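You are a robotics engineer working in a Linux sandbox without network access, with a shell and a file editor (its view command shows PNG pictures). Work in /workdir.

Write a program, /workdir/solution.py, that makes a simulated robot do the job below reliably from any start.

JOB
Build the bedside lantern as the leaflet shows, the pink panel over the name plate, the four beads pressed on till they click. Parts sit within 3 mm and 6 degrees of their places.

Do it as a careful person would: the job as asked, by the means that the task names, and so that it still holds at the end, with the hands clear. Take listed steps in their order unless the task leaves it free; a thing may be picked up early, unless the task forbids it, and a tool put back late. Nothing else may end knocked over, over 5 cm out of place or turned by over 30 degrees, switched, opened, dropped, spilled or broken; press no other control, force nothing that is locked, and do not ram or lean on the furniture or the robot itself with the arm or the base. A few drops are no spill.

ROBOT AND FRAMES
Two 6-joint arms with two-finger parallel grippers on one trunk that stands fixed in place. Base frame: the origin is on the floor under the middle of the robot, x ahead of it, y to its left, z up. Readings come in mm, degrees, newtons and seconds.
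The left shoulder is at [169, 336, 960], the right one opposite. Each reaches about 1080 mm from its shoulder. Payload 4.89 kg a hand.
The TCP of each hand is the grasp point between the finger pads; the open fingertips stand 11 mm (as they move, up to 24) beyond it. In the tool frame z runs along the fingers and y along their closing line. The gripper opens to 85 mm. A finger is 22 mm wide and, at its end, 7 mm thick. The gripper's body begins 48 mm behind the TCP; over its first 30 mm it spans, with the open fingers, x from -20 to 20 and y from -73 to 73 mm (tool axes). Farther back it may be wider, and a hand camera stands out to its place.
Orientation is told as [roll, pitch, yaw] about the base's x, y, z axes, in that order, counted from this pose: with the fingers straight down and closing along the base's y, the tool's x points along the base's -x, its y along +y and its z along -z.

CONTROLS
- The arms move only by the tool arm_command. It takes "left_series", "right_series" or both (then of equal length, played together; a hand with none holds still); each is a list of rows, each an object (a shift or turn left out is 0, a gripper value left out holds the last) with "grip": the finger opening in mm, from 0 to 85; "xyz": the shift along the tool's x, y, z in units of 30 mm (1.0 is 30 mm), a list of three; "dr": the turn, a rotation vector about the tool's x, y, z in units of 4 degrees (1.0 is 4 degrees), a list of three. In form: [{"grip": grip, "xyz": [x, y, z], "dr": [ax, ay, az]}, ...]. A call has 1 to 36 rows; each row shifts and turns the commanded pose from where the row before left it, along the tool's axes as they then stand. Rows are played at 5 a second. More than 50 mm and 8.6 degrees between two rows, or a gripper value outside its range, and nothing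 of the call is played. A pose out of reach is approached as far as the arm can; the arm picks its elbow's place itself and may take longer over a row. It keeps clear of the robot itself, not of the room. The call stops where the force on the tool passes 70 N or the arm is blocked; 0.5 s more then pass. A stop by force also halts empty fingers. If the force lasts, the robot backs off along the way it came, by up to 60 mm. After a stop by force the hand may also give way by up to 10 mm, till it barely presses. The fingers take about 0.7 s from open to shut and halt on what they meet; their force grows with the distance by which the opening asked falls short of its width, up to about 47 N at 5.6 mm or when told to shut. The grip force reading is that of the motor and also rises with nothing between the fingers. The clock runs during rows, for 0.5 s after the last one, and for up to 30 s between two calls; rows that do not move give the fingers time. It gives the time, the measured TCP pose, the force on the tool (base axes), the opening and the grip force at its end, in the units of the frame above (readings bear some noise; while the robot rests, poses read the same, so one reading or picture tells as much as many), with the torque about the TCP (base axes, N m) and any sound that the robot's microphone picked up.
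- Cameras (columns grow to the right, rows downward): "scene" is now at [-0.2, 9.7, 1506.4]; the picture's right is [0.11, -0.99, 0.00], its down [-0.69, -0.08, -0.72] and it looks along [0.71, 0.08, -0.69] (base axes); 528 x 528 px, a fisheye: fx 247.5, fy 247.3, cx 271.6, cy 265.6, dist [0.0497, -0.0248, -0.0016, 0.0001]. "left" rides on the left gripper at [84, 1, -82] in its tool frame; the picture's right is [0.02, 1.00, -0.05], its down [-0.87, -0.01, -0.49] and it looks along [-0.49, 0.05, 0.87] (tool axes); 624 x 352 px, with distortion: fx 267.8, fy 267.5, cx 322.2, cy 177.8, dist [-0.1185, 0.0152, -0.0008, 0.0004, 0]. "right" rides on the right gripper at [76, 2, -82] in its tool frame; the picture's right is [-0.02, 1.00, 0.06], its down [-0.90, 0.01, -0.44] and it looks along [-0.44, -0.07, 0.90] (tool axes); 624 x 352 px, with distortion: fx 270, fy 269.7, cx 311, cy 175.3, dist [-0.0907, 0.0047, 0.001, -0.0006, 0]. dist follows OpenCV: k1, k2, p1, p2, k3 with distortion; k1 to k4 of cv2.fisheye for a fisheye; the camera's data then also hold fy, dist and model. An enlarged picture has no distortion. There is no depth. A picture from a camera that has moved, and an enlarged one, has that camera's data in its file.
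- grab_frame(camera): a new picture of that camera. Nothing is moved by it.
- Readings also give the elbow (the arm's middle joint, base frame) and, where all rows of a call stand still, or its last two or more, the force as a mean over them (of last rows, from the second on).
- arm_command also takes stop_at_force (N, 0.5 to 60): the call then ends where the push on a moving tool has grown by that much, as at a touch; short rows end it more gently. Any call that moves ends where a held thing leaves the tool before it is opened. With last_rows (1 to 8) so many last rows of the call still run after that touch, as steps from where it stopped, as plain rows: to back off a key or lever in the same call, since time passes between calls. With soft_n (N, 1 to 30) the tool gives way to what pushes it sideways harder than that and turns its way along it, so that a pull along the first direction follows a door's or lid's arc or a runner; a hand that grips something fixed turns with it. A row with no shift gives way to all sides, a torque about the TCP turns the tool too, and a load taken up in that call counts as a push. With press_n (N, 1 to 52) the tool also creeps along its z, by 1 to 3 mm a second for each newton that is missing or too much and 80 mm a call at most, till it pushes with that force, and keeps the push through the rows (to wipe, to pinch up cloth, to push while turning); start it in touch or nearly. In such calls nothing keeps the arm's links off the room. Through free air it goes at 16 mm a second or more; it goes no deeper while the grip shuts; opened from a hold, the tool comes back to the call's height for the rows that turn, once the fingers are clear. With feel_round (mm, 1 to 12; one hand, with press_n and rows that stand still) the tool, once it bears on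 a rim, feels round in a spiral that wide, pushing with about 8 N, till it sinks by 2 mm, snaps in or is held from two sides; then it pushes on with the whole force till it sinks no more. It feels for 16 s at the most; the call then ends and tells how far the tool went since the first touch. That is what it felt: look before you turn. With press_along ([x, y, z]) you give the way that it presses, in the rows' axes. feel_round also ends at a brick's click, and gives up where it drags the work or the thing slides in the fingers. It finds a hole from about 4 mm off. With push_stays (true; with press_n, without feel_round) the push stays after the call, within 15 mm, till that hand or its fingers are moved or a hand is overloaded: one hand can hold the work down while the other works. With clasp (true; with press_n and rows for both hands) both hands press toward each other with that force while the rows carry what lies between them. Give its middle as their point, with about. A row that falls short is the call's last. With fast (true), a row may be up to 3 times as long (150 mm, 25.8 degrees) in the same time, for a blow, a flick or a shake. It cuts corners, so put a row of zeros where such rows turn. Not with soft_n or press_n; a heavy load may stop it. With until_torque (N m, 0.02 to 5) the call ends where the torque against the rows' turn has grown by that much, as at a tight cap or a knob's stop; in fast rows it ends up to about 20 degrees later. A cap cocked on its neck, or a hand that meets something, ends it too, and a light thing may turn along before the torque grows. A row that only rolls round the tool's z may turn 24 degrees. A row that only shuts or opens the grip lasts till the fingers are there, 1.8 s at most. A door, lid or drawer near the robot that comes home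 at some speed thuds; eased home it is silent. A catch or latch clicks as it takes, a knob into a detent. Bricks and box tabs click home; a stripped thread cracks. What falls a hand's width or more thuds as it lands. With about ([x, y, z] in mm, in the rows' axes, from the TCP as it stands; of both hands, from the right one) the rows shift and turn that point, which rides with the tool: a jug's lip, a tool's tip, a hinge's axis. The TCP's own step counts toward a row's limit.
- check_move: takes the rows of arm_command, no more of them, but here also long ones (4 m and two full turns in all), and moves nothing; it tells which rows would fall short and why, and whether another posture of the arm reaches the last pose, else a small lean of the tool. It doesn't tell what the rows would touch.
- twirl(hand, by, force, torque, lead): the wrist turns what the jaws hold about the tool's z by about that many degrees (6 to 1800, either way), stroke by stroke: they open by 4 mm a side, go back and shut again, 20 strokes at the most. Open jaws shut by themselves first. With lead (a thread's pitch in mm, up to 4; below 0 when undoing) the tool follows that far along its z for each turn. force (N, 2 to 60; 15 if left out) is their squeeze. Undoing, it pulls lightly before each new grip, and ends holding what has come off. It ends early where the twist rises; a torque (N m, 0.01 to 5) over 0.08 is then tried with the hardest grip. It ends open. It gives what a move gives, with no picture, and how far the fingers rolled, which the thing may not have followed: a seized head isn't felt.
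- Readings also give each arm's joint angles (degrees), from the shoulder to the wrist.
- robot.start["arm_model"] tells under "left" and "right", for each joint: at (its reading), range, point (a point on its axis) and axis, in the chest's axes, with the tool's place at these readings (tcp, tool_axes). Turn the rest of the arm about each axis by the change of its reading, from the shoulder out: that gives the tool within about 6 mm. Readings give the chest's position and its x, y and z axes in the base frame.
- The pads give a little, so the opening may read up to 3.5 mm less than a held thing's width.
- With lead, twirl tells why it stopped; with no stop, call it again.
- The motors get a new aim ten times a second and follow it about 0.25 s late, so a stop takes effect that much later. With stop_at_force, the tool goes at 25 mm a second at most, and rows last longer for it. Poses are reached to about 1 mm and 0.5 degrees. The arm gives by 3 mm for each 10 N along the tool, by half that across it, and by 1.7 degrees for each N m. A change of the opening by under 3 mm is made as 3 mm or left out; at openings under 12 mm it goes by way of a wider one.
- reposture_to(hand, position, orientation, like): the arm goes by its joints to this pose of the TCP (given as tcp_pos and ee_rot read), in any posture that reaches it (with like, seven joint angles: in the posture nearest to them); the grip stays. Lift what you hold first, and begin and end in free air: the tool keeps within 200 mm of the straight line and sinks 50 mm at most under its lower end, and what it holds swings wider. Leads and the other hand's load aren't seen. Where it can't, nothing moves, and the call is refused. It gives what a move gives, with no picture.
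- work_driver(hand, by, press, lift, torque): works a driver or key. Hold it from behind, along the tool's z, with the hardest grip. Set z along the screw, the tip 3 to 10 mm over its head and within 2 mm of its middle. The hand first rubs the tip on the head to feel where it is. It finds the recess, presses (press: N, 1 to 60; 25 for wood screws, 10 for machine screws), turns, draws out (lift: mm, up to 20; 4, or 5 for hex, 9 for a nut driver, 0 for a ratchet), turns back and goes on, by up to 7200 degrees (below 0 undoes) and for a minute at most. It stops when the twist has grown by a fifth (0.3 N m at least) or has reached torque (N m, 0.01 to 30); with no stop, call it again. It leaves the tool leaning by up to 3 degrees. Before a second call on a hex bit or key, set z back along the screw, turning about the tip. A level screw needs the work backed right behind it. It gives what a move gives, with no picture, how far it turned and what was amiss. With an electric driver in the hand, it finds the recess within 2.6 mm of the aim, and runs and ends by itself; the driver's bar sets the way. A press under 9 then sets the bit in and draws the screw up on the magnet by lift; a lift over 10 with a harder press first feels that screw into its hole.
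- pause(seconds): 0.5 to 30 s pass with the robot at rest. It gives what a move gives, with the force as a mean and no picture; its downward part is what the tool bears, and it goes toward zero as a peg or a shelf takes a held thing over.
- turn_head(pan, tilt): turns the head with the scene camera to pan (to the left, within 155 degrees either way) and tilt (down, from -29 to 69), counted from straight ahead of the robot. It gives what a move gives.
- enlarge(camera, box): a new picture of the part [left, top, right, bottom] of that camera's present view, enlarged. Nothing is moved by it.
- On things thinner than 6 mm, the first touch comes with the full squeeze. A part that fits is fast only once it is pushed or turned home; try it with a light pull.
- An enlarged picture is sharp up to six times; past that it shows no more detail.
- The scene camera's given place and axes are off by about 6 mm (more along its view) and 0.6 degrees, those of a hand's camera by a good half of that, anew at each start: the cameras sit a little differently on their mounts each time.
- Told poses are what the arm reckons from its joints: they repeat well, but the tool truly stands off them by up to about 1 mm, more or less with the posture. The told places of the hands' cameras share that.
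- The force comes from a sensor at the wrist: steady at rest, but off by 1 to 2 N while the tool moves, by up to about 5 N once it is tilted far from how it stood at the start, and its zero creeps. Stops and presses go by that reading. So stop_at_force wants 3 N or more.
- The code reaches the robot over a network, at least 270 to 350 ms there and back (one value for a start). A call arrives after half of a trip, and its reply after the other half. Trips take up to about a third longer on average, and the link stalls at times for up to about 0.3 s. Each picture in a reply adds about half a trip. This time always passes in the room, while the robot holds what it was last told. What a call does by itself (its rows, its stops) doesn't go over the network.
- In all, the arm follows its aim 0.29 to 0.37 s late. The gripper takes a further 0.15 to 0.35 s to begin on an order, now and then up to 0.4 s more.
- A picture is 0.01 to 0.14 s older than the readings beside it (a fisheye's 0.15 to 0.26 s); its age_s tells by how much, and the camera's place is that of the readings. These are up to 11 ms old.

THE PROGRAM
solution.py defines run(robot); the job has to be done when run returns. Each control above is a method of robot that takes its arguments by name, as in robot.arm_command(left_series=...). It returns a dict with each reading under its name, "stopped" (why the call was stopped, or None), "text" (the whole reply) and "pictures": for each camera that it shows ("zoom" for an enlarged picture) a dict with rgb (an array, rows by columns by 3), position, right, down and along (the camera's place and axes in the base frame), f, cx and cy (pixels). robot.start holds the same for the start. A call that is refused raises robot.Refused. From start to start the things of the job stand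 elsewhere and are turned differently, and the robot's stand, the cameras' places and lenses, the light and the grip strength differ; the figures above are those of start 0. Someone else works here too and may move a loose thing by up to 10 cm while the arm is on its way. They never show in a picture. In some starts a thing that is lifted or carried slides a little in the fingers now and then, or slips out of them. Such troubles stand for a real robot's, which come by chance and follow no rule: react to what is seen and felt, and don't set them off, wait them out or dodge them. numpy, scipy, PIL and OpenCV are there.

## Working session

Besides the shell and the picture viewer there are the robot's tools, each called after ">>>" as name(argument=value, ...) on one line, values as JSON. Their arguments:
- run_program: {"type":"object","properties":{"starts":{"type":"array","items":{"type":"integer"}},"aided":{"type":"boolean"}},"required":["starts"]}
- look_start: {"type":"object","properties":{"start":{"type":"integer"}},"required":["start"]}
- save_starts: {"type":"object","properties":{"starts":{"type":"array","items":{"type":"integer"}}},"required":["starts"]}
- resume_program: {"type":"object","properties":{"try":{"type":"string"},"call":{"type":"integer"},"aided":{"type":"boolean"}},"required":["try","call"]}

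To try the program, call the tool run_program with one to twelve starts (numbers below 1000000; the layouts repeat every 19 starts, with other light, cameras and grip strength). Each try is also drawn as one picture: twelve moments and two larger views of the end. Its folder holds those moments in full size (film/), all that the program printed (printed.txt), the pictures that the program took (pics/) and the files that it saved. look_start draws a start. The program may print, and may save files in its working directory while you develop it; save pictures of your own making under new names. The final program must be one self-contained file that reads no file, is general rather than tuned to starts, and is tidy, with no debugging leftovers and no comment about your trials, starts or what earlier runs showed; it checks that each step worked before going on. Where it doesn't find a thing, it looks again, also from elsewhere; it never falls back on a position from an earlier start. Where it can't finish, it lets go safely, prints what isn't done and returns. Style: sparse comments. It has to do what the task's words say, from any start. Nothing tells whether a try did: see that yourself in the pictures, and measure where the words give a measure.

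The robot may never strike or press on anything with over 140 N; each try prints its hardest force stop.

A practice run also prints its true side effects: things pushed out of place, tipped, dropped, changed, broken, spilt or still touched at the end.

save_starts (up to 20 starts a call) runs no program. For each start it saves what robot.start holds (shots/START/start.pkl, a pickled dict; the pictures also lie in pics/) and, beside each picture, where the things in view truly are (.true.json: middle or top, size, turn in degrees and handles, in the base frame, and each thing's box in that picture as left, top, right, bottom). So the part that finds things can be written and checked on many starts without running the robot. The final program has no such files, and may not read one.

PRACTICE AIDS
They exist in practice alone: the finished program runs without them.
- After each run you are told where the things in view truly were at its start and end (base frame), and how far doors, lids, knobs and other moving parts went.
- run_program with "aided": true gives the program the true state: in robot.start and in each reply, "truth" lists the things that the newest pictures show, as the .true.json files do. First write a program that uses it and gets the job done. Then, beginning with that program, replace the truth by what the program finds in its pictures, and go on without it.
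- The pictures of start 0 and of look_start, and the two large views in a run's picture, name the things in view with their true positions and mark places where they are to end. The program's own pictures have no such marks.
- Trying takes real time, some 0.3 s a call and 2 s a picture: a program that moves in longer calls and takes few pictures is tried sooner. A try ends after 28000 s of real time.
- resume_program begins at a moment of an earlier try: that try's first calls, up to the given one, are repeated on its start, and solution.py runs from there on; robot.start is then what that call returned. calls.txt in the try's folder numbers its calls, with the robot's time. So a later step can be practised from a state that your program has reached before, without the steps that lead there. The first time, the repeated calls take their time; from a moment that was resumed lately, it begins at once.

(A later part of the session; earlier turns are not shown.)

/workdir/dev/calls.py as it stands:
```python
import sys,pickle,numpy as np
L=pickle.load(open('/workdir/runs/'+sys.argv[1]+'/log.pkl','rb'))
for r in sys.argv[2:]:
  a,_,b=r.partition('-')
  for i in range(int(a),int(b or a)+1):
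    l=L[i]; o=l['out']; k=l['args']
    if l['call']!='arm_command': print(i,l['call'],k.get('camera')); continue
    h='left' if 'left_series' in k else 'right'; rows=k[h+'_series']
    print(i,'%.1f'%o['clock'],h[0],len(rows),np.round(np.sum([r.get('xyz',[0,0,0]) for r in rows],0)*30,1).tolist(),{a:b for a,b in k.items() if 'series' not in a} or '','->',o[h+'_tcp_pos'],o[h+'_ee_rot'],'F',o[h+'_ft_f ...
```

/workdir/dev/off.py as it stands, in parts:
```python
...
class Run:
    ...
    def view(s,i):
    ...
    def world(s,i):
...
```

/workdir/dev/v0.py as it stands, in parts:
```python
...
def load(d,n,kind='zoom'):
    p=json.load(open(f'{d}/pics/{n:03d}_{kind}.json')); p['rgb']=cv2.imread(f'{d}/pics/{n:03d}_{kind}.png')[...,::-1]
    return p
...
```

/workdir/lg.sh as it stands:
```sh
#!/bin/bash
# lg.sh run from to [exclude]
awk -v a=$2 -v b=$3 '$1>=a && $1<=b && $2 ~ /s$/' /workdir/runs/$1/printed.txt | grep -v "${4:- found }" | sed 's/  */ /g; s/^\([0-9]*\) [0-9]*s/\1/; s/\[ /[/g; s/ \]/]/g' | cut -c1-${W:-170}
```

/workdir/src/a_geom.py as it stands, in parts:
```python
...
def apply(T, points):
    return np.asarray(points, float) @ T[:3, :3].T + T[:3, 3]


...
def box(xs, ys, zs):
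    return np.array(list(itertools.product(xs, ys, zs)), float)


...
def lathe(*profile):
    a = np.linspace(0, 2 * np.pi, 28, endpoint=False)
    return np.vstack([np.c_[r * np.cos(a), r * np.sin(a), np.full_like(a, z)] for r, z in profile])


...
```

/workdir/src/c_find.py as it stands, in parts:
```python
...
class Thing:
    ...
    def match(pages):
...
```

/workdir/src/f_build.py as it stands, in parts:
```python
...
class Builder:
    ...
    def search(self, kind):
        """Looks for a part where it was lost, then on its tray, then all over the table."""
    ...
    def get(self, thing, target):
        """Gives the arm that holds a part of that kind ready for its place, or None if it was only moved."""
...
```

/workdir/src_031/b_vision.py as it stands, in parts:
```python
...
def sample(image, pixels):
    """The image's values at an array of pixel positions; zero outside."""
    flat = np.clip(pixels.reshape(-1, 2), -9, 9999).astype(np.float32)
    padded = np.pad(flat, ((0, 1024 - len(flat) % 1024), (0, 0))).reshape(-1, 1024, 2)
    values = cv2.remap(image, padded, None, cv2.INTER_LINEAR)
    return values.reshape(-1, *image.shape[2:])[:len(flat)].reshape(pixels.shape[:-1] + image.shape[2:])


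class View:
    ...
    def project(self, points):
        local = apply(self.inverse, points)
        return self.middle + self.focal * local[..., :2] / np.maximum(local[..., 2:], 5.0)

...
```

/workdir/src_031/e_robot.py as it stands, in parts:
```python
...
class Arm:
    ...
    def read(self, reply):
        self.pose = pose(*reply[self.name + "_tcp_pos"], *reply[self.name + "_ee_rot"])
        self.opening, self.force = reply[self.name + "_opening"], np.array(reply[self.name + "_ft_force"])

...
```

```bash
cd /workdir && W=200 ./lg.sh 032_start313 225 330 " found \| says \|pressed\|aimed\|free\|seen" | cut -c1-190 | head -50
```

```text
228 lantern 0.82 [-0.29 0.29 0.09 0. 0. 0.14] ba0.3/0.75 ca0.7/0.89 po0.6/0.80 po0.7/0.74 po0.9/0.82 po0.7/0.82 gr0.2/1.00 bl0.2/1.00 ye0.2/1.00 pi0.2/1.00
228 placed [0. -0.15 0.] tilt 0.3
228 fetch roof right cost 2 [541.52 -242.99 754.15] yaw 1 lean 0/0
239 held [0.09 -0.59 -0.12] [-0.13 -0.19 -0.21] 1.01/1.01
239 lantern 0.77 [-0.24 0.06 0.01 0. 0. -0.06] ba0.2/0.97 po0.9/0.66 po0.9/0.71 bl0.3/1.00
243 inserted short 0.5 [0.1 0.6 0.]
246 lantern 0.81 [0.16 -0.38 0.02 0. 0. 0.12] ba0.2/0.97 po0.3/0.50 po0.2/0.56 ro0.8/0.86
246 placed [0.55 0.3 0.] tilt 0.0
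246 fetch bead left cost 25 [555.81 336.9 754.15] yaw 90 lean 0/0
256 held [0.03 -0.04 -0.09] [0. -0.03 -0.] 0.96/0.96
256 lantern 0.51 [0.39 0.82 -0. 0. 0. -0.01] po0.2/0.41
260 inserted short 2.5 [-0.9 -0.3 1.7]
267 lantern 0.89 [-0.4 -0.17 -0.06 0. 0. -0.22] ba0.2/1.00 po0.1/0.59 po0.3/0.78 ro0.6/0.91 be1.0/0.90
267 placed [-0.06 -0.06 0.] tilt 0.0
267 fetch bead left cost 27 [632.2 323.79 754.15] yaw 0 lean 0/0
277 held [-0.03 0.18 -0.52] [0.01 -0.04 -0.] 0.94/0.94
277 lantern 0.67 [0.12 0.15 -0. 0. 0. 0.04] po0.2/0.52 ro0.1/0.83
281 inserted short -0.6 [-0.2 -0.1 1.4]
288 lantern 0.78 [-0.03 -0.4 0.05 0. 0. 0.05] ba0.3/0.70 ro0.5/0.75 be1.0/0.85 be1.0/1.00
288 placed [-0.32 0.03 0.] tilt 0.0
288 fetch bead left cost 32 [678.39 289.17 754.15] yaw 0 lean 0/0
298 held [-0.02 0. -0.39] [0. 0.06 0.] 0.96/0.96
298 lantern 0.32 [-0.1 -0.14 0.04 0. 0. -0.3] po0.2/0.16
298 LANTERN LOST
300 lantern 0.85 [0.28 0.2 -0.04 0. 0. -0.07] po0.2/0.09 po0.2/0.35 ro0.8/0.99 be1.0/1.00 be1.0/0.87
302 held [0.04 0.22 0.1] [0.01 0.01 -0.] 0.96/0.96
302 lantern 0.30 [-0.18 -0.49 0.05 0. 0. -0.24] po0.2/0.15
306 inserted short 2.0 [-0.7 -0.3 1.5]
313 lantern 0.90 [0.07 -0.32 0.13 0. 0. 0.04] po0.2/0.61 ro0.4/0.98 be1.0/0.97
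313 placed [-0.15 -0.2 0.] tilt 0.0
313 REVIEW post
315 lantern 0.84 [0.04 0.43 -0.03 0. 0. 0.03] ba0.3/0.79 po0.1/0.73 po0.2/0.81 ro0.9/0.88 be0.6/0.81 be0.6/0.93 be0.6/0.93
317 lantern 0.81 [-0.15 0.41 -0.06 0. 0. -0.03] ba0.3/0.88 ro0.5/0.76 be1.0/0.88 be1.0/0.92
319 lantern 0.93 [0.38 -1.04 -0.09 0. 0. 0.03] po0.2/0.60 ro0.7/0.95 be0.8/1.00 be1.0/0.96 be1.0/1.00
319 GONE post
321 lantern 0.86 [-0.36 0.26 -0.14 0. 0. 0.06] ba0.4/0.82 po0.1/0.88 po0.2/0.89 po0.2/0.80 bl0.1/0.86 ro0.8/0.88 be0.9/0.86 be1.0/0.92 be0.9/0.92
323 lantern 0.77 [0.22 -0.13 -0.09 0. 0. 0.06] ba0.3/0.77 po0.3/0.51 ro0.8/0.81 be1.0/0.74 be1.0/0.92 be1.0/1.00
325 lantern 0.87 [-0.61 0.11 -0.2 0. 0. -0.16] ba0.3/0.93 po0.2/0.66 ro0.8/0.86 be1.0/1.00 be1.0/0.94 be0.9/0.83
325 fallen post [0.55] None
```

```bash
cd /workdir && W=170 ./lg.sh 032_start315 70 230 " found \| says \|pressed\|free\|seen" | head -64
```

```text
73 held [0.44 0.14 -0.49] [-0.1 -0.96 -0.] 1.01/1.01
73 lantern 0.95 [-0.04 -0.08 0.41 0. 0. 1.78] ba0.6/0.96
75 aimed [0.13 -0.01 8.81]
77 inserted short 0.6 [-0.8 0.1 1.4]
78 lantern 0.96 [-0.19 -0.39 0.28 0. 0. -0.01] ba0.7/0.96
81 lantern 0.96 [0.08 0.4 0.34 0. 0. -0.] ba0.9/0.98 ca0.8/0.90
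81 placed [-0.49 0.57 0.] tilt 0.0
81 fetch post right cost -0 [525.6 -405.41 757.34] yaw -88 lean 0/0
92 held [0.25 -0. -0.26] [-0.15 -0.14 0.01] 0.96/0.96
92 lantern 0.99 [0.37 -0.34 0.09 0. 0. -0.01] ba0.4/1.00 ca0.2/1.00
95 aimed [-0.08 -0.27 20.05]
97 inserted short 0.3 [0.3 0.1 1.]
100 lantern 0.93 [-0.09 0.38 0.18 0. 0. -0.09] ba0.4/0.99 ca0.8/0.92 po0.9/0.87
100 placed [-0. 0. 0.] tilt 0.1
100 fetch post right cost -1 [523.73 -356.55 757.34] yaw 2 lean 0/0
111 held [-1.74 0.38 -0.34] [-0.08 0.92 0.01] 0.88/0.88
111 lantern 0.94 [0.08 0.34 0.08 0. 0. -0.11] ba0.3/0.99 ca0.2/1.00 po0.9/0.89
114 aimed [0.42 -0.38 20.39]
115 CAUGHT post 20.2
122 inserted short -10.1 [-0.5 -1. 19.6]
122 RETRY post -10.1
126 held [-0.56 -0.12 9.49] [-0.06 0.32 0.01] 0.53/0.66
126 lantern 0.93 [1.04 -1.81 -0.01 0. 0. 0.58] ba0.3/0.99 ca0.2/1.00 po0.9/0.89
128 aimed [0.08 0.1 19.96]
130 inserted short -0.7 [0.3 -0.4 0.9]
133 lantern 0.89 [0.18 -0.1 0.13 0. 0. 0.21] ba0.2/0.98 ca0.7/1.00 po0.9/0.82 po0.9/0.86
133 placed [0. 0. 0.] tilt 0.1
133 fetch post right cost 0 [528.18 -453.04 757.34] yaw -88 lean 0/0
144 held [0.64 -0.31 0.32] [-0.32 -0.36 0.03] 0.97/0.97
144 lantern 0.92 [-0.72 0.28 0.09 0. 0. 0.09] ba0.3/0.99 ca0.2/1.00 po0.9/0.86
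147 aimed [-0.41 0.65 20.63]
149 inserted short -0.2 [-0.5 -0.1 0.5]
152 lantern 0.82 [-0.35 0.06 0.14 0. 0. 0.01] ba0.2/0.99 ca0.7/0.84 po0.9/0.79 po0.9/0.70
152 placed [-0. 0. 0.] tilt 0.3
152 fetch post right cost 2 [529.49 -501.55 757.34] yaw 2 lean 0/0
163 held [0.4 0.96 -28.44] [0.17 -0.31 -0.] 0.42/0.93
163 lantern 0.94 [0.2 -1.38 -0.04 0. 0. -0.05] ba0.3/0.99 ca0.2/1.00 po0.9/0.90
166 aimed [0.38 -0.09 21.47]
168 inserted short 1.3 [0.8 0.5 -0.3]
171 lantern 0.88 [-0.34 0.1 0.09 0. 0. -0.02] ba0.2/0.95 ca0.8/0.96 po0.9/0.81 po0.9/0.86
171 placed [0. 0. 0.] tilt 0.2
175 fetch blue left cost 20 [678.65 172.09 756.61] yaw 80 lean 4/0
185 held [8.86 1.02 -25.61] [0.24 -2.71 -0.08] 0.69/0.85
185 lantern 0.82 [-0.69 1.69 -0.14 0. 0. -1.66] ba0.2/0.91 ca0.8/0.98 po0.5/0.90 po0.8/0.65 po0.7/0.66 po0.9/0.87
187 aimed [0.46 -0.63 110.38]
190 inserted short -15.6 [0.4 -0.2 1.3]
190 RETRY blue -15.6
191 present left 3 to -87 8.463274609266714 1.3814625053247398
194 face [5.23 -0.05 -3.38] 0.28
194 present left 3 to -87 8.463274609266714 1.3814625053247398
198 face [22.08 0.04 -8.12] 0.32
198 present left 3 to -87 8.463274609266714 1.3814625053247398
202 face [-7.81 0.13 26.05] 0.81
202 present left -1 to -91 8.463274609266714 1.3814625053247398
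206 face [0.34 -0.12 1.32] 0.68
209 held [4.23 0.16 -17.25] [0.12 -1.85 0.02] 0.75/0.77
209 lantern 0.80 [-1.62 -0.45 -0.13 0. 0. 0.45] ba0.2/0.94 ca0.8/0.97 po0.5/0.84 po0.8/0.60 po0.7/0.81 po0.9/0.72
211 aimed [-0.32 -0.23 111.94]
214 inserted short -5.3 [0.5 -0.5 0.7]
218 lantern 0.71 [-2.05 -0.54 -0.35 0. 0. 0.9] ba0.4/0.81 ca0.8/0.91 po0.1/0.73 po0.8/0.09 po0.9/0.90 po0.9/0.84 bl0.2/0.11
218 placed [-0. 0.19 0.] tilt 0.3
218 REVIEW post
222 lantern 0.52 [2.49 0.79 0.19 0. 0. 1.61] ba0.3/0.83 ca0.8/0.91 po0.9/0.05 po0.7/0.11 po0.8/0.73 po0.4/0.75 bl0.2/0.57
224 lantern 0.67 [-0.57 -0.33 -0.06 0. 0. -0.25] ba0.4/0.85 ca0.8/0.85 po0.8/0.10 po0.7/0.24 po0.8/0.90 po0.9/0.83 bl0.3/0.57
```

```bash
cd /workdir && cat ov.py; cat dev/t20.py; python3 ov.py 2 1.0 032_start315 185 209 206 218
```

```text
exec(open('/workdir/dev/off.py').read())
# ov.py ncols scale run call call ... run call ...
ims=[]
for a in sys.argv[3:]:
    if '_' in a: R=Run(a); name=a; continue
    i=max(j for j in R.files if j<=int(a)); v=R.view(i); im=draw(v,[])
    for P in v.log.get('ov',[]):
        for x,y,k in P:
            if max(abs(x),abs(y))<3000: cv2.circle(im,(int(x*16),int(y*16)),13,(0,255,0) if k>.6 else (0,255,255) if k>.15 else (255,0,255),-1,cv2.LINE_AA,shift=4)
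    cv2.putText(im,name[4:]+' %d'%i,(3,14),0,.5,(255,255,0),1); ims.append(im)
show(ims,int(sys.argv[1]),float(sys.argv[2]))
exec(open('/workdir/dev/off.py').read())
def trace(*a,**k): pass
class FR:
    def __init__(s,R): 
        s.start=dict(R.L[0]['out']); s.start['pictures']={c:dict(p,rgb=np.zeros((352,624,3))) for c,p in s.start['pictures'].items()}
def say(p,T):
    if p is None: return None
    if isinstance(p,Tipping): return 'tip %.0f %s stop %.0f'%(p.cost,p.arm.name[0],tilt_of(p.stop))
    h=p.thing.pose@p.spin@p.grasp
    return '%s %.0f %s lean %.0f z %.0f skew %.0f tilt %.0f'%('take' if p.target is T or p.target is None else 'move',p.cost,p.arm.name[0],tilt_of(p.grasp),p.grasp[2,3],np.degrees(np.arccos(abs(p.grasp[1,1]))),tilt_of(h))
def case(R,f):
    m=re.search(r'\n%d \d+s +fallen (\w+) '%f,R.txt); kind=m[1]
    js=[k for k in R.files if k<=f][-3:]
    b=Builder(FR(R)); b.world=W=R.world(js[-1]); W.held=None; b.measured=b.arms
    W.loose=[t for t in W.loose if not t.fallen and (t.kind!=kind or kind in('post','bead'))]
    t=W.discover_fallen([R.view(j) for j in js],kind); s=W.size; n=sum(p.kind==kind for p in W.fitted); x,y=np.array(CORNERS[n])*PITCH*s
    T=W.base.pose@dict(post=pose(x,y,10*s),bead=pose(x,y,149*s),roof=pose(z=143*s)).get(kind,pose(z=28*s))
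    return b,W,t,T
if __name__=='__main__':
  for a in sys.argv[1:]:
   for d in sorted(glob.glob('runs/'+a.split(':')[0]+('*' if ':' not in a else ''))):
    R=Run(d[5:]); F=R.at('s +fallen ')
    for f in ([int(x) for x in a.split(':')[1:]] or [[j for j in F if j>i][:2][-1] for i in R.at('s SLIPPED') if any(i<j<i+20 for j in F)]):
        b,W,t,T=case(R,f)
        if not t: print(d,f,'none'); continue
        t0=time.process_time(); p=b.best_way(t,T); t1=time.process_time()
        print(d[5:],f,t.kind,(t.middle-W.base.pose[:3,3]).round(),'tilt %.0f'%(np.degrees(np.arccos(abs(t.pose[2,1]))) if t.kind in PANELS else tilt_of(t.pose)),say(p,T),'%.1fs'%(t1-t0),end=' ')
        if not p or p.cost>200:
            o=[(b.best_way(t,T,s),s) for s in b.free_shifts(t)]; n=len(o); o=[x for x in o if x[0]]
            q=min(o,key=lambda x:x[0].cost+norm(x[1])/4,default=None)
            print('| %d shifts'%n,q and (q[1][:2].round(),say(q[0],T),'drag %.0f'%b.plan_drag(t,q[1])[0]),'clear %.1f'%clearance([t.body],W.cloud(t)),'%.0fs'%(time.process_time()-t1),end='')
        print(flush=True)
```

View /workdir/m.jpg

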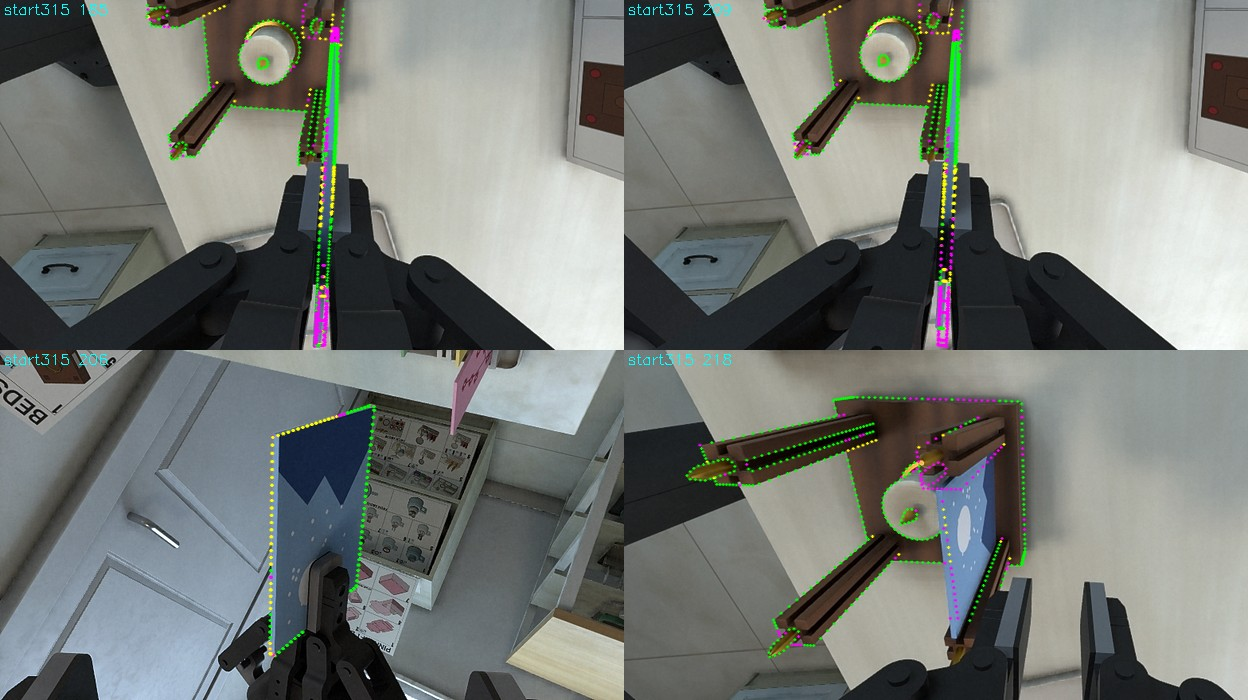

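```bash
cd /workdir && cat > dev/t32.py <<'EOF'
import glob,re,collections,numpy as np
rows=[]; base=collections.defaultdict(list)
for d in sorted(glob.glob('runs/0[123]*')):
    try: txt=open(d+'/printed.txt').read()
    except: continue
    if int(d[5:8])<13: continue
    kind=None; ls=txt.split('\n'); faced=False
    for i,l in enumerate(ls):
        m=re.match(r'\d+ \d+s fetch (\w+)',l)
        if m: kind=m[1]; faced=False
        if ' face ' in l: faced=True
        m=re.match(r'(\d+) \d+s +held \[(.*?)\] \[(.*?)\] ([\d.]+)/([\d.]+)(.*)',l)
        if m and kind:
            v=np.array(m[2].split(),float); r=np.array(m[3].split(),float)
            nx=next((re.search(r'short (\S+)',k)[1] for k in ls[i:i+14] if 'inserted' in k),None)
            base[kind].append(float(m[4])-.1)
            if abs(v[2])>4: rows.append((kind,d[5:],m[1],v.round(1).tolist(),float(r[1].round(1)),m[4],m[5],nx,'F'*faced,re.sub(' +',' ',m[6])[2:32]))
for k,v in base.items(): print(k,len(v),np.percentile(v,[1,5,20,50]).round(2))
for r in sorted(rows): print(*r)
EOF
python3 dev/t32.py | head -70
```

```text
candle 73 [0.68 0.79 0.86 0.9 ]
post 282 [0.26 0.59 0.73 0.79]
blue 63 [0.58 0.7  0.87 0.91]
green 62 [0.42 0.67 0.88 0.96]
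pink 50 [0.63 0.8  0.9  0.96]
yellow 53 [0.77 0.79 0.9  0.96]
roof 48 [0.81 0.82 0.86 0.91]
bead 166 [0.73 0.75 0.79 0.85]
bead 026_start116 626 [0.3, -0.0, 4.6] -0.2 0.88 0.88 1.8   err [ 1.06 -0.67 -0.38] tilt 
blue 013_start109 228 [5.2, -0.1, -7.3] -0.7 0.91 0.95 -0.7 F  err [-0.73 0.59 -2.29] tilt 3
blue 026_start120 224 [-4.8, 0.1, -8.9] 0.4 0.80 0.89 -3.4 F  err [ 1.02 -1.11 -3.02] tilt 
blue 026_start124 211 [-4.2, 0.3, -6.0] 0.5 0.82 0.99 1.6 F  err [-0.73 -0.24 1.14] tilt 1
blue 031_start308 186 [-0.6, -0.3, -22.6] 0.2 0.66 0.98 1.6  
blue 032_start315 185 [8.9, 1.0, -25.6] -2.7 0.69 0.85 -15.6  
blue 032_start315 209 [4.2, 0.2, -17.2] -1.8 0.75 0.77 -5.3 F 
candle 026_start125 72 [0.0, -0.1, -7.1] -0.5 1.00 1.00 1.5   err [-0.23 -0.12 1.33] tilt 0
green 013_start107 232 [3.1, -3.6, -21.4] 0.0 0.63 0.70 50.1 F  err [ -2.03 0.94 -21.3 ] tilt
green 029_start136 199 [-4.8, 0.2, -5.8] 2.6 0.86 0.90 -0.2 F  err [-0.18 -0.63 0.14] tilt 3
green 031_start307 167 [-0.3, -0.3, -7.4] 0.4 0.94 0.99 0.9  
green 032_start315 239 [4.2, 1.0, -20.9] -1.0 0.89 0.90 -11.9  
pink 031_start308 224 [-0.9, 0.1, -4.9] 0.4 1.10 1.10 0.8  
post 026_start120 105 [0.2, -0.2, -14.3] -0.1 0.65 0.83 0.5   err [0.43 1.11 0.91] tilt 0
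post 026_start124 141 [-2.5, 0.4, -20.6] 1.3 0.23 0.78 22.2   err [-4.69 0.83 7.1 ] tilt 3
post 026_start125 91 [0.7, -0.0, -9.9] -0.2 0.72 0.86 -0.3   err [ 0.37 -0.06 0.06] tilt 1
post 026_start126 122 [-1.7, 0.3, -5.0] 0.9 0.94 0.94 0.1   err [-0.6 0.21 0.64] tilt 0
post 029_start124 139 [0.3, -0.1, -18.7] 0.1 0.37 0.85 -1.2   err [ 0.48 -1.3 -1.31] tilt 0
post 029_start131 103 [-2.2, -0.2, 6.3] 1.2 0.69 0.74 5.5   err [ 0.04 -0.32 6.52] tilt 0
post 030_start136 124 [0.8, -0.1, -17.8] -0.1 0.30 0.93 -0.2   err [ 0.05 -0.01 0.26] tilt 1
post 030_start141 121 [1.5, -0.0, -5.8] 1.0 0.82 0.88 -2.6   err [-0.46 -2.23 -1.87] tilt 
post 031_start308 106 [0.3, 0.1, -29.8] -0.1 0.33 0.94 -1.9  
post 032_start315 126 [-0.6, -0.1, 9.5] 0.3 0.53 0.66 -0.7  
post 032_start315 163 [0.4, 1.0, -28.4] -0.3 0.42 0.93 1.3  
post 032_start320 139 [0.0, 0.1, 8.7] 0.2 0.61 0.77 -5.5  
post 032_start320 166 [0.3, -0.5, 8.6] 0.1 0.71 0.83 -5.8  
post 032_start320 95 [0.9, -0.2, 8.0] -0.5 0.52 0.62 -5.9  
post 032_start322 139 [1.2, 0.1, 7.5] -0.0 0.78 0.83 -3.7  
roof 026_start120 534 [-0.1, 0.1, -5.0] -0.8 1.00 1.00 0.7   err [ 0.55 -0.5 0.97] tilt 1
yellow 029_start135 359 [2.2, -0.1, -5.7] -1.3 0.91 0.98 0.4 F  err [-0.08 -0.25 1.24] tilt 1
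yellow 030_start136 345 [2.4, -0.4, -4.1] -1.2 0.90 0.95 0.8 F  err [-0.3 -0.6 1.01] tilt 179
yellow 032_start317 235 [-0.6, -0.2, -6.0] 0.2 1.09 1.09 0.8  
```

```bash
cd /workdir && W=150 ./lg.sh 032_start320 84 100 " found \| says \|pressed\|seen\|lantern"; python3 dev/calls.py 032_start320 80-82 89-92 97-99 112-116| cut -c1-170; python3 dev/calls.py 032_start322 133-135 | cut -c1-170;  python3 dev/calls.py 032_start315 115-123 | cut -c1-170; python3 - <<'EOF'
import pickle
for s,i in ((320,90),(322,134),(315,115),(312,90),(318,90),(321,95)):
    L=pickle.load(open(f'/workdir/runs/032_start{s}/log.pkl','rb')); o=next(l['out'] for l in L[i:] if l['call']=='arm_command'); print(s,o['left_finger_force'],o['right_finger_force'])
EOF
```

```text
87 held [-0. 0.54 0.33] [0.14 0.06 -0.02] 0.85/0.85
89 aimed [-0.64 0.32 21.64]
90 free post 10.7
91 inserted short -8.2 [0.2 2.6 10.5]
91 RETRY post -8.2
95 held [0.93 -0.15 7.96] [0.06 -0.51 -0.01] 0.52/0.62
97 aimed [0.43 -0.06 21.53]
98 free post 10.8
99 inserted short -5.9 [-0.1 0.7 0.5]
80 enlarge right
81 168.1 r 3 [0.0, -1.0, 0.0]  -> [676.1, -416.3, 923.7] [-0.2, -0.1, -88.5] F [-0.2, 0.3, 0.2] op 33.6 
82 172.1 r 15 [0.1, 0.2, 67.0] {'stop_at_force': 5} -> [675.9, -416.3, 856.4] [-0.2, -0.1, -88.5] F [-0.1, 0.6, 0.4] op 33.6 
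89 189.8 r 8 [-0.1, -0.0, 32.0] {'stop_at_force': 5} -> [659.8, -162.4, 880.3] [0.0, 0.2, 17.1] F [0.1, 0.8, 0.0] op 17.7 
90 192.2 r 7 [-0.0, 0.0, 11.0] {'stop_at_force': 5} -> [660.1, -162.7, 869.4] [0.0, 0.2, 17.1] F [-0.2, 0.9, 0.3] op 17.7 
91 195.8 r 14 [-0.1, -0.0, 24.0] {'stop_at_force': 12} -> [659.8, -162.4, 850.5] [-0.3, -0.1, 17.2] F [0.2, 2.6, 10.5] op 17.1 
92 197.8 r 5 [-0.1, -0.2, -34.0]  -> [659.6, -163.3, 879.8] [-0.4, 0.2, 17.2] F [-0.1, 0.8, -0.3] op 17.1 
97 206.5 r 10 [-0.3, 0.2, 40.0] {'stop_at_force': 5} -> [659.8, -163.1, 872.2] [-0.3, 0.4, 16.7] F [-0.3, 0.5, 0.1] op 17.1 
98 208.8 r 7 [-0.1, 0.1, 11.0] {'stop_at_force': 5} -> [659.8, -163.3, 861.5] [-0.1, 0.5, 16.7] F [-0.6, 0.6, 0.2] op 17.1 
99 212.3 r 14 [-0.2, 0.0, 24.0] {'stop_at_force': 12} -> [659.5, -163.3, 844.8] [-0.2, 0.3, 16.7] F [-0.1, 0.7, 0.5] op 17.7 stopped in row 13 
112 enlarge right
113 enlarge right
114 244.9 r 6 [24.0, -0.0, 0.1]  -> [631.5, -75.1, 912.7] [0.3, 0.2, 16.5] F [0.2, 0.5, -0.4] op 17.7 
115 247.5 r 8 [-0.1, -0.2, 32.0] {'stop_at_force': 5} -> [632.0, -75.1, 880.8] [0.3, 0.2, 16.5] F [0.1, 0.5, -0.3] op 17.7 
116 249.8 r 7 [-0.0, -0.1, 11.0] {'stop_at_force': 5} -> [631.4, -74.9, 869.7] [0.3, 0.2, 16.5] F [0.6, 0.6, 0.1] op 17.7 
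133 329.1 r 8 [-0.3, 0.1, 34.0] {'stop_at_force': 5} -> [587.4, 124.5, 902.6] [-0.1, 0.4, 143.8] F [-0.2, -0.1, -0.3] op 18.8 
134 331.5 r 7 [-0.1, 0.0, 11.0] {'stop_at_force': 5} -> [587.6, 124.2, 891.9] [0.0, 0.4, 143.8] F [-0.1, -0.4, 0.3] op 18.8 
135 335.4 r 14 [-0.2, 0.0, 25.0] {'stop_at_force': 12} -> [587.7, 124.2, 871.6] [0.0, 0.4, 143.8] F [-1.7, -1.3, 9.9] op 18.8 
115 266.2 r 7 [0.1, -0.0, 11.0] {'stop_at_force': 5} -> [728.9, -68.8, 889.6] [0.2, -0.6, -19.6] F [1.0, 0.1, 0.2] op 16.7 stopped in row 4 (
116 268.5 r 10 [0.1, -0.0, 13.0] {'stop_at_force': 15} -> [729.1, -68.2, 889.2] [0.2, -0.6, -19.6] F [0.6, 0.1, -0.2] op 16.7 stopped in row 8 (
117 270.5 r 5 [-2.3, -0.3, -3.0]  -> [730.3, -69.3, 892.3] [0.2, -0.6, -19.6] F [0.0, -0.1, -0.9] op 16.7 
118 273.2 r 12 [0.2, -0.1, 16.0] {'stop_at_force': 15} -> [731.4, -69.4, 889.4] [0.2, -0.7, -19.6] F [0.1, -0.6, 0.9] op 16.7 stopped in row 9 (
119 275.2 r 5 [4.1, -0.4, -3.1]  -> [727.3, -68.2, 892.4] [0.2, -0.6, -19.6] F [0.4, -0.5, -0.7] op 16.7 
120 278.6 r 12 [0.2, -0.1, 16.0] {'stop_at_force': 15} -> [727.2, -68.0, 875.5] [0.2, -0.6, -19.6] F [0.0, -0.2, -0.2] op 16.7 
121 280.9 r 11 [0.2, -0.1, 19.0] {'stop_at_force': 12} -> [727.5, -68.0, 872.6] [0.2, -0.7, -19.6] F [0.6, 0.0, 1.1] op 16.7 stopped in row 7 (
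122 284.7 r 14 [0.3, -0.1, 24.0] {'stop_at_force': 28} -> [728.3, -68.0, 859.3] [0.1, -1.0, -19.6] F [-0.5, -1.0, 19.6] op 16.7 
123 286.7 r 5 [-0.6, 0.1, -35.0]  -> [727.2, -68.7, 883.9] [0.2, -0.6, -19.6] F [0.0, 0.6, -0.8] op 16.7 
320 17.2 21.8
322 0.0 22.3
315 49.0 60.6
312 0.1 37.8
318 0.0 41.3
321 64.5 89.4
```

```bash
cd /workdir && W=150 ./lg.sh 032_start321 284 415 " found \| says \|seen\|lantern\|aimed\|fetch" | cut -c1-90 | head -44;  python3 dev/calls.py 032_start321 290-292 | cut -c1-170; echo; W=150 ./lg.sh 032_start312 255 352 " found \| says \|seen\|fetch\|pressed" | cut -c1-120 | head -40
```

```text
288 held [0.15 0.28 0.7] [0.01 -0.24 -0.] 0.98/0.98
291 free bead 6.0
292 inserted short 4.2 [-0.2 -0.5 1.8]
292 RETRY bead 4.2
295 held [0.07 0.12 0.22] [0. -0.11 -0.] 0.97/0.97
299 free bead 5.5
300 inserted short 4.4 [-0.3 0.2 2.1]
300 RETRY bead 4.4
303 held [-0.01 -0.18 -0.31] [-0.01 -0.04 -0.] 0.93/0.93
306 free bead 6.4
307 inserted short 4.1 [-0.6 0.5 1.5]
307 RETRY bead 4.1
308 SET DOWN bead [475.43 -473.54 754.16] [0. -0. 1.]
313 SETBACK bead it doesn't go into its place
323 held [-0.01 0.02 -0.1] [0. 0. -0.] 0.97/0.97
326 free bead 5.0
327 inserted short 1.2 [-0.6 0.1 1.2]
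331 pressed 25 0 short 3.1 [-0.6 0.2 3.5]
332 pressed 42 1 short 1.9 [-0.3 -0.2 4.5]
334 placed [-0.94 0.58 0.] tilt 0.0
344 held [0.01 0.25 -0.24] [0.01 -0.1 -0.] 0.96/0.96
348 free bead 6.1
349 inserted short 1.4 [-0.7 -0.4 1.]
353 pressed 25 0 short 3.1 [-0.7 -0.1 2.7]
354 pressed 42 1 short 2.0 [-0.5 0. 2.1]
356 placed [0.13 0.07 0.] tilt 0.0
367 held [0.19 0.28 0.83] [0.02 -0.37 0.] 0.97/0.97
370 free bead 5.6
371 inserted short 4.6 [-0.6 -0.1 1.1]
371 RETRY bead 4.6
374 held [0.06 -0.05 -0.16] [-0. -0.22 -0.] 1.00/1.00
377 free bead 5.1
378 inserted short 4.5 [0.1 0.1 1.3]
378 RETRY bead 4.5
381 held [0.01 -0.28 -0.17] [-0.01 -0.14 -0.] 0.99/0.99
384 free bead 4.8
385 inserted short 4.2 [-0.6 -0.1 1.5]
385 RETRY bead 4.2
386 SET DOWN bead [476. -473.04 754.5] [0.01 -0.01 1.]
391 SETBACK bead it doesn't go into its place
401 held [0.15 0.04 1.06] [0. -0.28 -0.] 0.94/0.94
404 free bead 5.5
405 inserted short 3.8 [-0.6 0. 2.]
410 pressed 25 0 short 3.4 [-0.4 -0.1 2.8]
290 656.2 r 4 [-0.1, 0.1, 10.0] {'stop_at_force': 5} -> [687.3, -34.5, 945.8] [-0.3, 0.5, 17.8] F [0.1, 0.0, 0.5] op 18.4 
291 658.8 r 7 [-0.1, 0.1, 11.0] {'stop_at_force': 5} -> [687.4, -34.2, 935.6] [-0.3, 0.5, 17.8] F [-0.2, -0.2, 0.9] op 18.4 
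292 660.7 r 9 [-0.1, 0.1, 14.0] {'stop_at_force': 8} -> [687.4, -34.1, 933.8] [-0.3, 0.5, 17.8] F [-0.2, -0.5, 1.8] op 18.4 stopped in row 6 (

259 held [0.05 0.08 -0.07] [0. -0.13 0.] 0.94/0.94
259 lantern 0.40 [0.51 -0.17 -0.01 0. 0. 0.01] po0.2/0.31
259 LANTERN LOST
261 lantern 0.79 [1.12 -0.44 -0.01 0. 0. -0.16] po0.3/0.40 po0.3/0.20 po0.3/0.36 ro0.9/0.99
263 held [0.03 -0.22 0.47] [-0.01 -0.08 -0.] 0.93/0.93
263 lantern 0.42 [-0.27 0.22 0.05 0. 0. 0.3] po0.2/0.31
265 aimed [0.34 0.1 15.76]
266 free bead 3.8
267 inserted short 1.6 [-0.1 -1. 1.6]
274 lantern 0.88 [-0.69 -0.18 -0.06 0. 0. -0.06] ba0.2/1.00 po0.1/0.57 po0.3/0.58 ro0.5/0.91 be1.0/1.00
274 placed [0.13 0.26 0.] tilt 0.0
284 held [-0.02 0.12 0.05] [0. 0.06 0.] 0.89/0.89
284 lantern 0.29 [-0.09 -0.12 0.04 0. 0. 0.12] po0.2/0.20
284 LANTERN LOST
286 lantern 0.86 [0.57 -0.01 -0.01 0. 0. -0.05] po0.1/0.00 po0.3/0.35 po0.2/0.38 ro0.9/0.99 be1.0/1.00
288 held [-0.08 -0.4 0.12] [-0.01 0.11 0.] 0.87/0.87
288 lantern 0.40 [-0.52 -0.27 -0.01 0. 0. 0.21] po0.2/0.31
290 aimed [-0.52 0.19 15.63]
291 CAUGHT bead 9.2
295 inserted short -0.4 [-0.1 -1. 1.6]
296 lantern 0.86 [-0.81 -0.96 0.12 0. 0. 0.23] ba0.2/0.99 po0.2/0.47 ro0.2/0.87 be0.3/0.94
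304 lantern 0.87 [-0.02 -0. 0.01 0. 0. -0.01] ba0.2/1.00 po0.1/0.49 ro0.3/0.89 be0.6/0.79 be0.5/0.83
304 placed [0.33 -0.62 0.] tilt 0.0
315 held [0.03 0.02 0.15] [0. -0.13 -0.] 0.89/0.89
315 lantern 0.51 [-0.16 0.56 -0.01 0. 0. 0.09] po0.2/0.40 ro0.1/0.51
317 aimed [0.53 -0.5 14.48]
318 CAUGHT bead 11.0
322 inserted short 1.4 [-0.6 -0.8 1.3]
323 lantern 0.81 [0.72 0.03 0.05 0. 0. -0.04] ba0.3/0.92 po0.1/0.68 ro0.2/0.65
330 lantern 0.86 [-0.29 0.06 0.14 0. 0. 0.04] ba0.3/0.90 ro0.5/0.79 be1.0/0.92 be1.0/0.92
330 placed [-0.24 -1.68 0.] tilt 0.0
340 held [0.06 -0.25 1.12] [-0.01 -0.12 -0.] 0.98/0.98
340 lantern 0.43 [0.47 -0.52 0. 0. 0. -0.08] po0.2/0.31
342 aimed [-0.01 -0.39 14.56]
343 free bead 4.6
344 inserted short 2.0 [0.1 -0.7 0.9]
351 lantern 0.93 [-0.17 0.51 0.03 0. 0. -0.13] ro0.4/0.94 be1.0/0.94 be1.0/0.90
351 placed [0.01 -0.32 0.] tilt 0.0
352 END []
```

```bash
cd /workdir && python3 ov.py 2 0.9 032_start312 288 315 032_start313 298 300; cat > dev/t33.py <<'EOF'
import glob,pickle,re,numpy as np
out=[]
for d in sorted(glob.glob('runs/02[6-9]*')+glob.glob('runs/03*')):
    try: L=pickle.load(open(d+'/log.pkl','rb')); txt=open(d+'/printed.txt').read()
    except: continue
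    kind=None; ff=[]
    for l in txt.split('\n'):
        m=re.match(r'\d+ \d+s fetch (\w+)',l)
        if m: kind=m[1]
        m=re.match(r'(\d+) \d+s +inserted short (\S+)',l)
        if m and kind in('post','candle'):
            i=int(m[1]); a=L[i]['args']; h='left' if 'left_series' in a else 'right'; ff.append(L[i]['out'][h+'_finger_force'])
            if a.get('stop_at_force',0)>12: print(d[5:],i,kind,m[2],[(L[j]['args'].get('stop_at_force'),round(L[j]['out'][h+'_tcp_pos'][2]-L[i]['out'][h+'_tcp_pos'][2],1)) for j in range(i-3,i+1) if L[j]['call']=='arm_command'])
    if ff: out.append(round(np.median(ff)))
print(sorted(out))
EOF
python3 dev/t33.py | head -30
```

```text
029_start131 115 post 5.5 [(15, 5.3), (12, 0.4), (28, 0.1), (45, 0.0)]
032_start315 122 post -10.1 [(None, 33.1), (15, 16.2), (12, 13.3), (28, 0.0)]
[22, 22, 23, 24, 24, 27, 28, 30, 38, 38, 38, 40, 40, 44, 44, 47, 47, 47, 49, 51, 53, 53, 54, 54, 54, 55, 55, 56, 60, 61, 64, 67, 68, 68, 70, 72, 72, 72, 74, 79, 80, 80, 80, 84, 88, 89, 89, 90, 95, 98, 98, 98]
```

View /workdir/m.jpg

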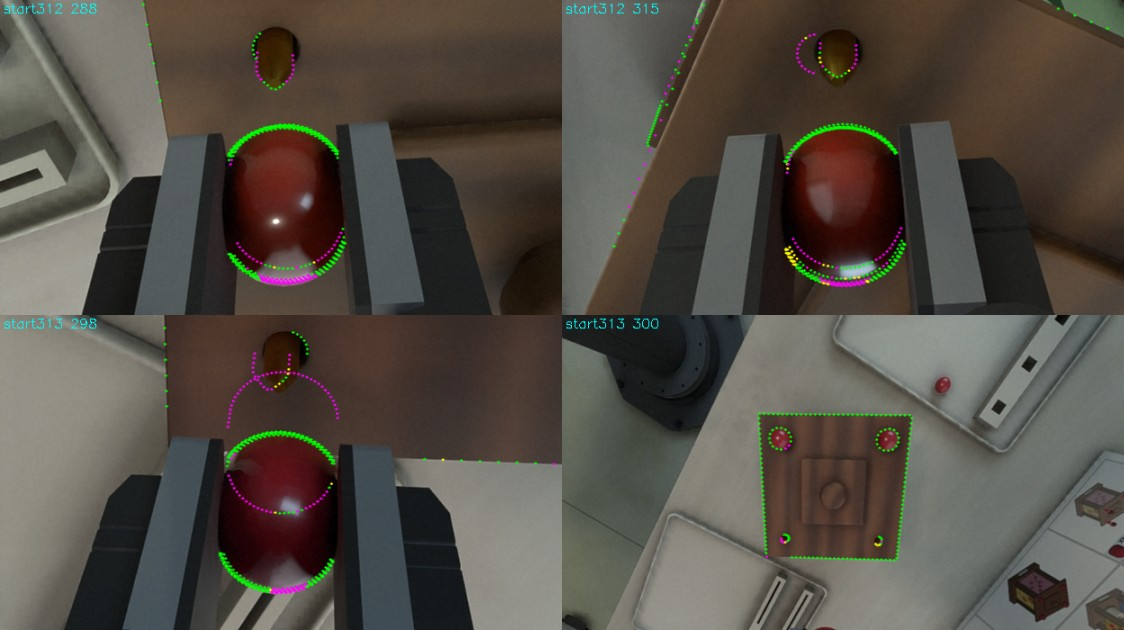

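```bash
cd /workdir && cat dev/off.py; cat > dev/t34.py <<'EOF'
__name__='x'; exec(open('/workdir/dev/t20.py').read())
def helds(R,kinds):
    kind=None
    for l in R.txt.split('\n'):
        m=re.match(r'\d+ \d+s fetch (\w+)',l)
        if m: kind=m[1]
        m=re.match(r'(\d+) \d+s +held ',l)
        if m and kind in kinds: yield int(m[1])
if sys.argv[0].endswith('t34.py'):
  for d in sorted(glob.glob('runs/03[12]*')):
    R=Run(d[5:]); out=[]
    for i in list(helds(R,['bead']))[:4:2]:
        v=R.view(i); W=R.world(i); post=min([p for p in W.fitted if p.kind=='post'],key=lambda p:norm((p.middle-W.held.middle)[:2]))
        P=apply(post.pose,box((-.7,0,.7),(-.7,0,.7),(142,144,146))*W.size); Q=apply(post.pose,lathe((7,139))*W.size)
        a,b=(np.median(sample(v.hsv,v.project(X)),0)-(v.camera.hue_shift,0,0) for X in (P,Q))
        out.append('pin %.0f %.2f %.2f wood %.0f %.2f %.2f'%(*a,*b))
    print(d[14:],' | '.join(out))
EOF
python3 dev/t34.py | head -30
```

```text
import sys,glob,pickle,json,time
for _f in sorted(glob.glob('/workdir/src/[a-y]_*.py')): exec(compile(open(_f).read(),_f,'exec'))
np.set_printoptions(precision=2,suppress=True,linewidth=170)
class Cam:
    def __init__(s): s.correction=np.eye(4); s.gains=np.ones(3); s.hue_shift=0
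def balance0(v):
    p=v.picture['rgb'][::4,::4].reshape(-1,3).astype(float); g=np.ones(3)
    for t in(.35,.2,.15):
        q=p/g; m=(np.ptp(q,axis=1)<t*q.max(1))&(q.max(1)>70)&(p.max(1)<245); g=np.median(p[m]/p[m].mean(1,keepdims=True),0)
    v.camera.gains=g/[1.025,1.02,.955]; v.refresh()
    h=v.hsv.reshape(-1,3); m=(h[:,0]<34)&(h[:,1]>.3)&(h[:,1]<.6)&(h[:,2]>.15); v.camera.hue_shift=np.median(h[m,0])-20; v.refresh()
def pics(d):
    L=pickle.load(open(d+'/log.pkl','rb')); fs=sorted(glob.glob(d+'/pics/*_zoom.png'),key=lambda f:int(f.split('/')[-1].split('_')[0])); out=[]; last=None
    cams={c:Cam() for c in('left','right','scene')}
    for l in L:
        if 'clock' in l['out']: last=l['out']
        if l['call']=='enlarge':
            f=fs[len(out)]; p=dict(l['out']['pictures']['zoom']); p['rgb']=cv2.imread(f)[...,::-1]
            c=l['args']['camera']; v=View(p,cams[c]); v.tag=l['tag']; v.file=f; v.name=c; v.read=last; v.truth=l['out'].get('truth'); out.append(v)
            if c!='scene':
                v.H=pose(*last[c+'_tcp_pos'],*last[c+'_ee_rot']); v.op=last[c+'_opening']; v.blockers=[(hand_model(v.op)[:6],v.H)]
    done=set()
    for v in out:
        if v.name not in done and v.tag in('sbase','cal','base0','posts','bead'): balance0(v); done.add(v.name)
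    for v in out: v.refresh()
    return out
def truth(d):
    L=pickle.load(open(d+'/log.pkl','rb')); T=[]
    for l in L:
        for t in l['out'].get('truth',[]):
            if not any(u['name']==t['name'] and norm(np.subtract(u['centre'],t['centre']))<5 for u in T): T.append(t)
    return T
def tp(t): return pose(t['centre'][0],t['centre'][1],t['foot_top_z'][0],yaw=t['yaw'])
def draw(v,ots,sc=1):
    im=cv2.resize(np.ascontiguousarray(v.rgb[...,::-1]*1.25).clip(0,255).astype(np.uint8),None,fx=sc,fy=sc,interpolation=cv2.INTER_CUBIC)
    for o,T in ots:
        if not len(o.points): continue
        ok=(abs(o.misses(T)+o.swell)<np.maximum(1.2,.5/o.grain))*o.trust if hasattr(o,'edges') else np.ones(len(o.points))
        for u,k in zip(v.project(apply(T,o.points)),ok):
            if abs(u).max()<3000: cv2.circle(im,tuple((((u+.5)*sc-.5)*16).astype(int).tolist()),14,(0,255,0) if k>.6 else (0,255,255) if k>.15 else (255,0,255),-1,cv2.LINE_AA,shift=4)
    return im
def show(ims,n=3,sc=1):
    ims=[cv2.resize(i,None,fx=sc,fy=sc,interpolation=cv2.INTER_AREA) for i in ims]
    h=max(i.shape[0] for i in ims); w=max(i.shape[1] for i in ims)
    ims=[np.pad(i,((0,h-i.shape[0]),(0,w-i.shape[1]),(0,0))) for i in ims]
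    while len(ims)%n: ims.append(ims[0]*0)
    cv2.imwrite('/workdir/m.jpg',np.vstack([np.hstack(ims[i:i+n]) for i in range(0,len(ims),n)]),[1,90])
def calib(V,h,B,s,tags=('cal',)):
    M=model_of('base',s); vs=[v for v in V if v.name==h and v.tag in tags]
    pl=lambda v:(lambda x:v.told@inv(pose(*x[:6]))@inv(v.told)@B@pose(*x[6:9],yaw=x[9])@scaling(1+x[10]))
    x,O=fit([(v,M,pl(v),[]) for v in vs],[3,3,4,.4,.4,.4,5,5,.3,3,.03],10)
    sup=[o.support(pl(v)(x)) for o,v in zip(O,vs)]
    vs[0].camera.correction=pose(*x[:6])
    for v in V:
        if v.name==h: v.refresh()
    return B@pose(*x[6:9],yaw=x[9]),s*(1+x[10]),x,sup
import os
if os.path.exists('/workdir/m.jpg'): os.remove('/workdir/m.jpg')
def trace(*a): print(*a)
def scene_cal(V,b):
    u=[v for v in V if v.tag=='sbase'][0]; M=model_of('base',b['size'][0]/132)
    for k in range(2):
        x,O=fit([(u,M,lambda x:u.pose@inv(pose(*x))@u.inverse@tp(b),[])],[4,4,6,.5,.5,.5],25 if k==0 else 5)
        u.camera.correction=u.camera.correction@pose(*x); u.refresh()
    for v in V: v.refresh()
def kind_of(t):
    n=t['name']
    return n.split()[0] if n.endswith('panel') else n.split()[-1]
def err(th,T):
    c=[t for t in T if kind_of(t)==th.kind.split()[-1]]
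    if not c: return None
    m=th.middle if th.kind in KINDS else th.pose[:3,3]
    t=min(c,key=lambda t:norm(t['centre']-m)); return m-t['centre'],wrap(yaw_of(th.pose)-t['yaw'],KINDS[th.kind].symmetry if th.kind in KINDS else 360)
def lab(v):
    C=dict(wood=(30,70,130),brass=(0,170,255),red=(0,0,255),pink=(255,100,255),yellow=(0,255,255),green=(0,200,0),blue=(255,80,0))
    im=np.zeros(v.rgb.shape)
    for k,c in C.items(): m=v.mask(k)[...,None]; im=im*(1-m)+m*c
    return im.astype(np.uint8)
import re
class Run:
    def __init__(s,d):
        s.d='/workdir/runs/'+d; s.L=pickle.load(open(s.d+'/log.pkl','rb')); s.txt=open(s.d+'/printed.txt').read()
        fs=sorted(glob.glob(s.d+'/pics/*_zoom.png'),key=lambda f:int(f.split('/')[-1].split('_')[0]))
        E=[i for i,l in enumerate(s.L) if l['call']=='enlarge']; s.files=dict(zip(E,fs[-len(E):])); s.cams={}
    def at(s,pat): return [int(m.split()[0]) for m in s.txt.split('\n') if re.search(pat,m) and re.match(r'\d+ \d+s',m)]
    def pic(s,i):
        p=dict(s.L[i]['out']['pictures']['zoom']); p['rgb']=cv2.imread(s.files[i])[...,::-1]; return p
    def view(s,i):
        l=s.L[i]; n=l['args']['camera']; c=Cam()
        if 'cam' in l: c.correction,c.gains,c.hue_shift=l['cam']
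        else:
            if n not in s.cams:
                m=re.findall(r'adjust %s \[(.*?)\] \[(.*?)\]'%n,s.txt)[-1]; c.correction=pose(*map(float,m[0].split()),*map(float,m[1].split()))
                balance0(View(s.pic([j for j in s.files if s.L[j]['args']['camera']==n][n=='scene']),c)); s.cams[n]=c
            c=s.cams[n]
        v=View(s.pic(i),c); v.name=n; v.truth=[t for t in l['out'].get('truth',[]) if 'size' in t]; v.log=l
        if n!='scene':
            r=[x['out'] for x in s.L[:i] if 'clock' in x['out']][-1]; v.H=pose(*r[n+'_tcp_pos'],*r[n+'_ee_rot']); v.op=r[n+'_opening']; v.blockers=[(hand_model(v.op)[:6],v.H)]
        return v
    @property
    def size(s): return float(re.findall(r'adjust .*\] (\d\.\d{4}) ',s.txt)[-1])
    def world(s,i):
        w=s.L[i]['world']
        def T(d):
            if not d: return None
            t=Thing(d['kind'],d['size'],d['pose'].copy(),d['slot']); t.sure=d['sure']; t.fallen=d['fallen']; return t
        W=World(T(w['base'])); W.held=T(w['held']); W.in_hand=w['in_hand']
        for n in('fitted','loose','fixtures'): setattr(W,n,[T(d) for d in w[n]])
        return W
300 pin 22 0.99 0.15 wood 20 0.42 0.20 | pin 22 1.00 0.16 wood 18 0.40 0.26
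301 pin 25 0.99 0.16 wood 19 0.41 0.25 | pin 30 0.98 0.16 wood 19 0.38 0.23
302 pin 26 0.91 0.11 wood 18 0.32 0.20 | pin 30 0.90 0.12 wood 19 0.35 0.21
303 pin 27 0.90 0.16 wood 21 0.39 0.26 | pin 33 0.89 0.14 wood 20 0.35 0.22
304 pin 23 0.93 0.15 wood 18 0.31 0.21 | pin 31 0.88 0.21 wood 18 0.29 0.26
305 pin 32 0.96 0.14 wood 18 0.39 0.20 | pin 26 0.97 0.14 wood 18 0.36 0.21
306 pin 27 0.90 0.12 wood 20 0.42 0.20 | pin 28 0.91 0.15 wood 19 0.38 0.23
307 pin 29 0.86 0.17 wood 17 0.33 0.24 | pin 25 0.86 0.15 wood 17 0.32 0.24
308 pin 28 0.99 0.16 wood 19 0.43 0.26 | pin 35 0.98 0.20 wood 19 0.43 0.25
309 pin 32 0.93 0.16 wood 20 0.42 0.22 | pin 24 0.97 0.15 wood 19 0.42 0.23
310 pin 31 0.96 0.14 wood 18 0.31 0.21 | pin 30 0.97 0.13 wood 17 0.32 0.20
311 pin 20 0.98 0.12 wood 19 0.42 0.17 | pin 21 0.97 0.12 wood 19 0.44 0.21
306 pin 26 0.90 0.11 wood 19 0.42 0.17 | pin 28 0.89 0.15 wood 18 0.38 0.21
312 pin 24 0.97 0.14 wood 19 0.41 0.21 | pin 26 0.96 0.17 wood 19 0.40 0.26
313 pin 36 0.88 0.17 wood 19 0.43 0.20 | pin 29 0.89 0.16 wood 18 0.38 0.21
314 pin 33 0.97 0.20 wood 21 0.52 0.23 | pin 23 0.99 0.12 wood 21 0.39 0.19
315 
316 pin 24 0.96 0.14 wood 18 0.41 0.20 | pin 30 0.95 0.18 wood 20 0.40 0.30
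317 pin 23 0.99 0.11 wood 20 0.42 0.18 | pin 20 0.99 0.12 wood 20 0.40 0.21
318 pin 31 0.99 0.21 wood 18 0.39 0.32 | pin 24 0.98 0.18 wood 18 0.38 0.24
319 pin 29 0.89 0.15 wood 19 0.34 0.21 | pin 37 0.84 0.19 wood 20 0.37 0.20
320 pin 22 0.99 0.17 wood 20 0.39 0.27 | pin 26 0.99 0.14 wood 20 0.39 0.23
321 pin 25 0.99 0.11 wood 19 0.38 0.20 | pin 25 0.99 0.13 wood 21 0.44 0.20
322 pin 23 0.98 0.17 wood 20 0.45 0.29 | pin 19 0.99 0.12 wood 21 0.46 0.20
```

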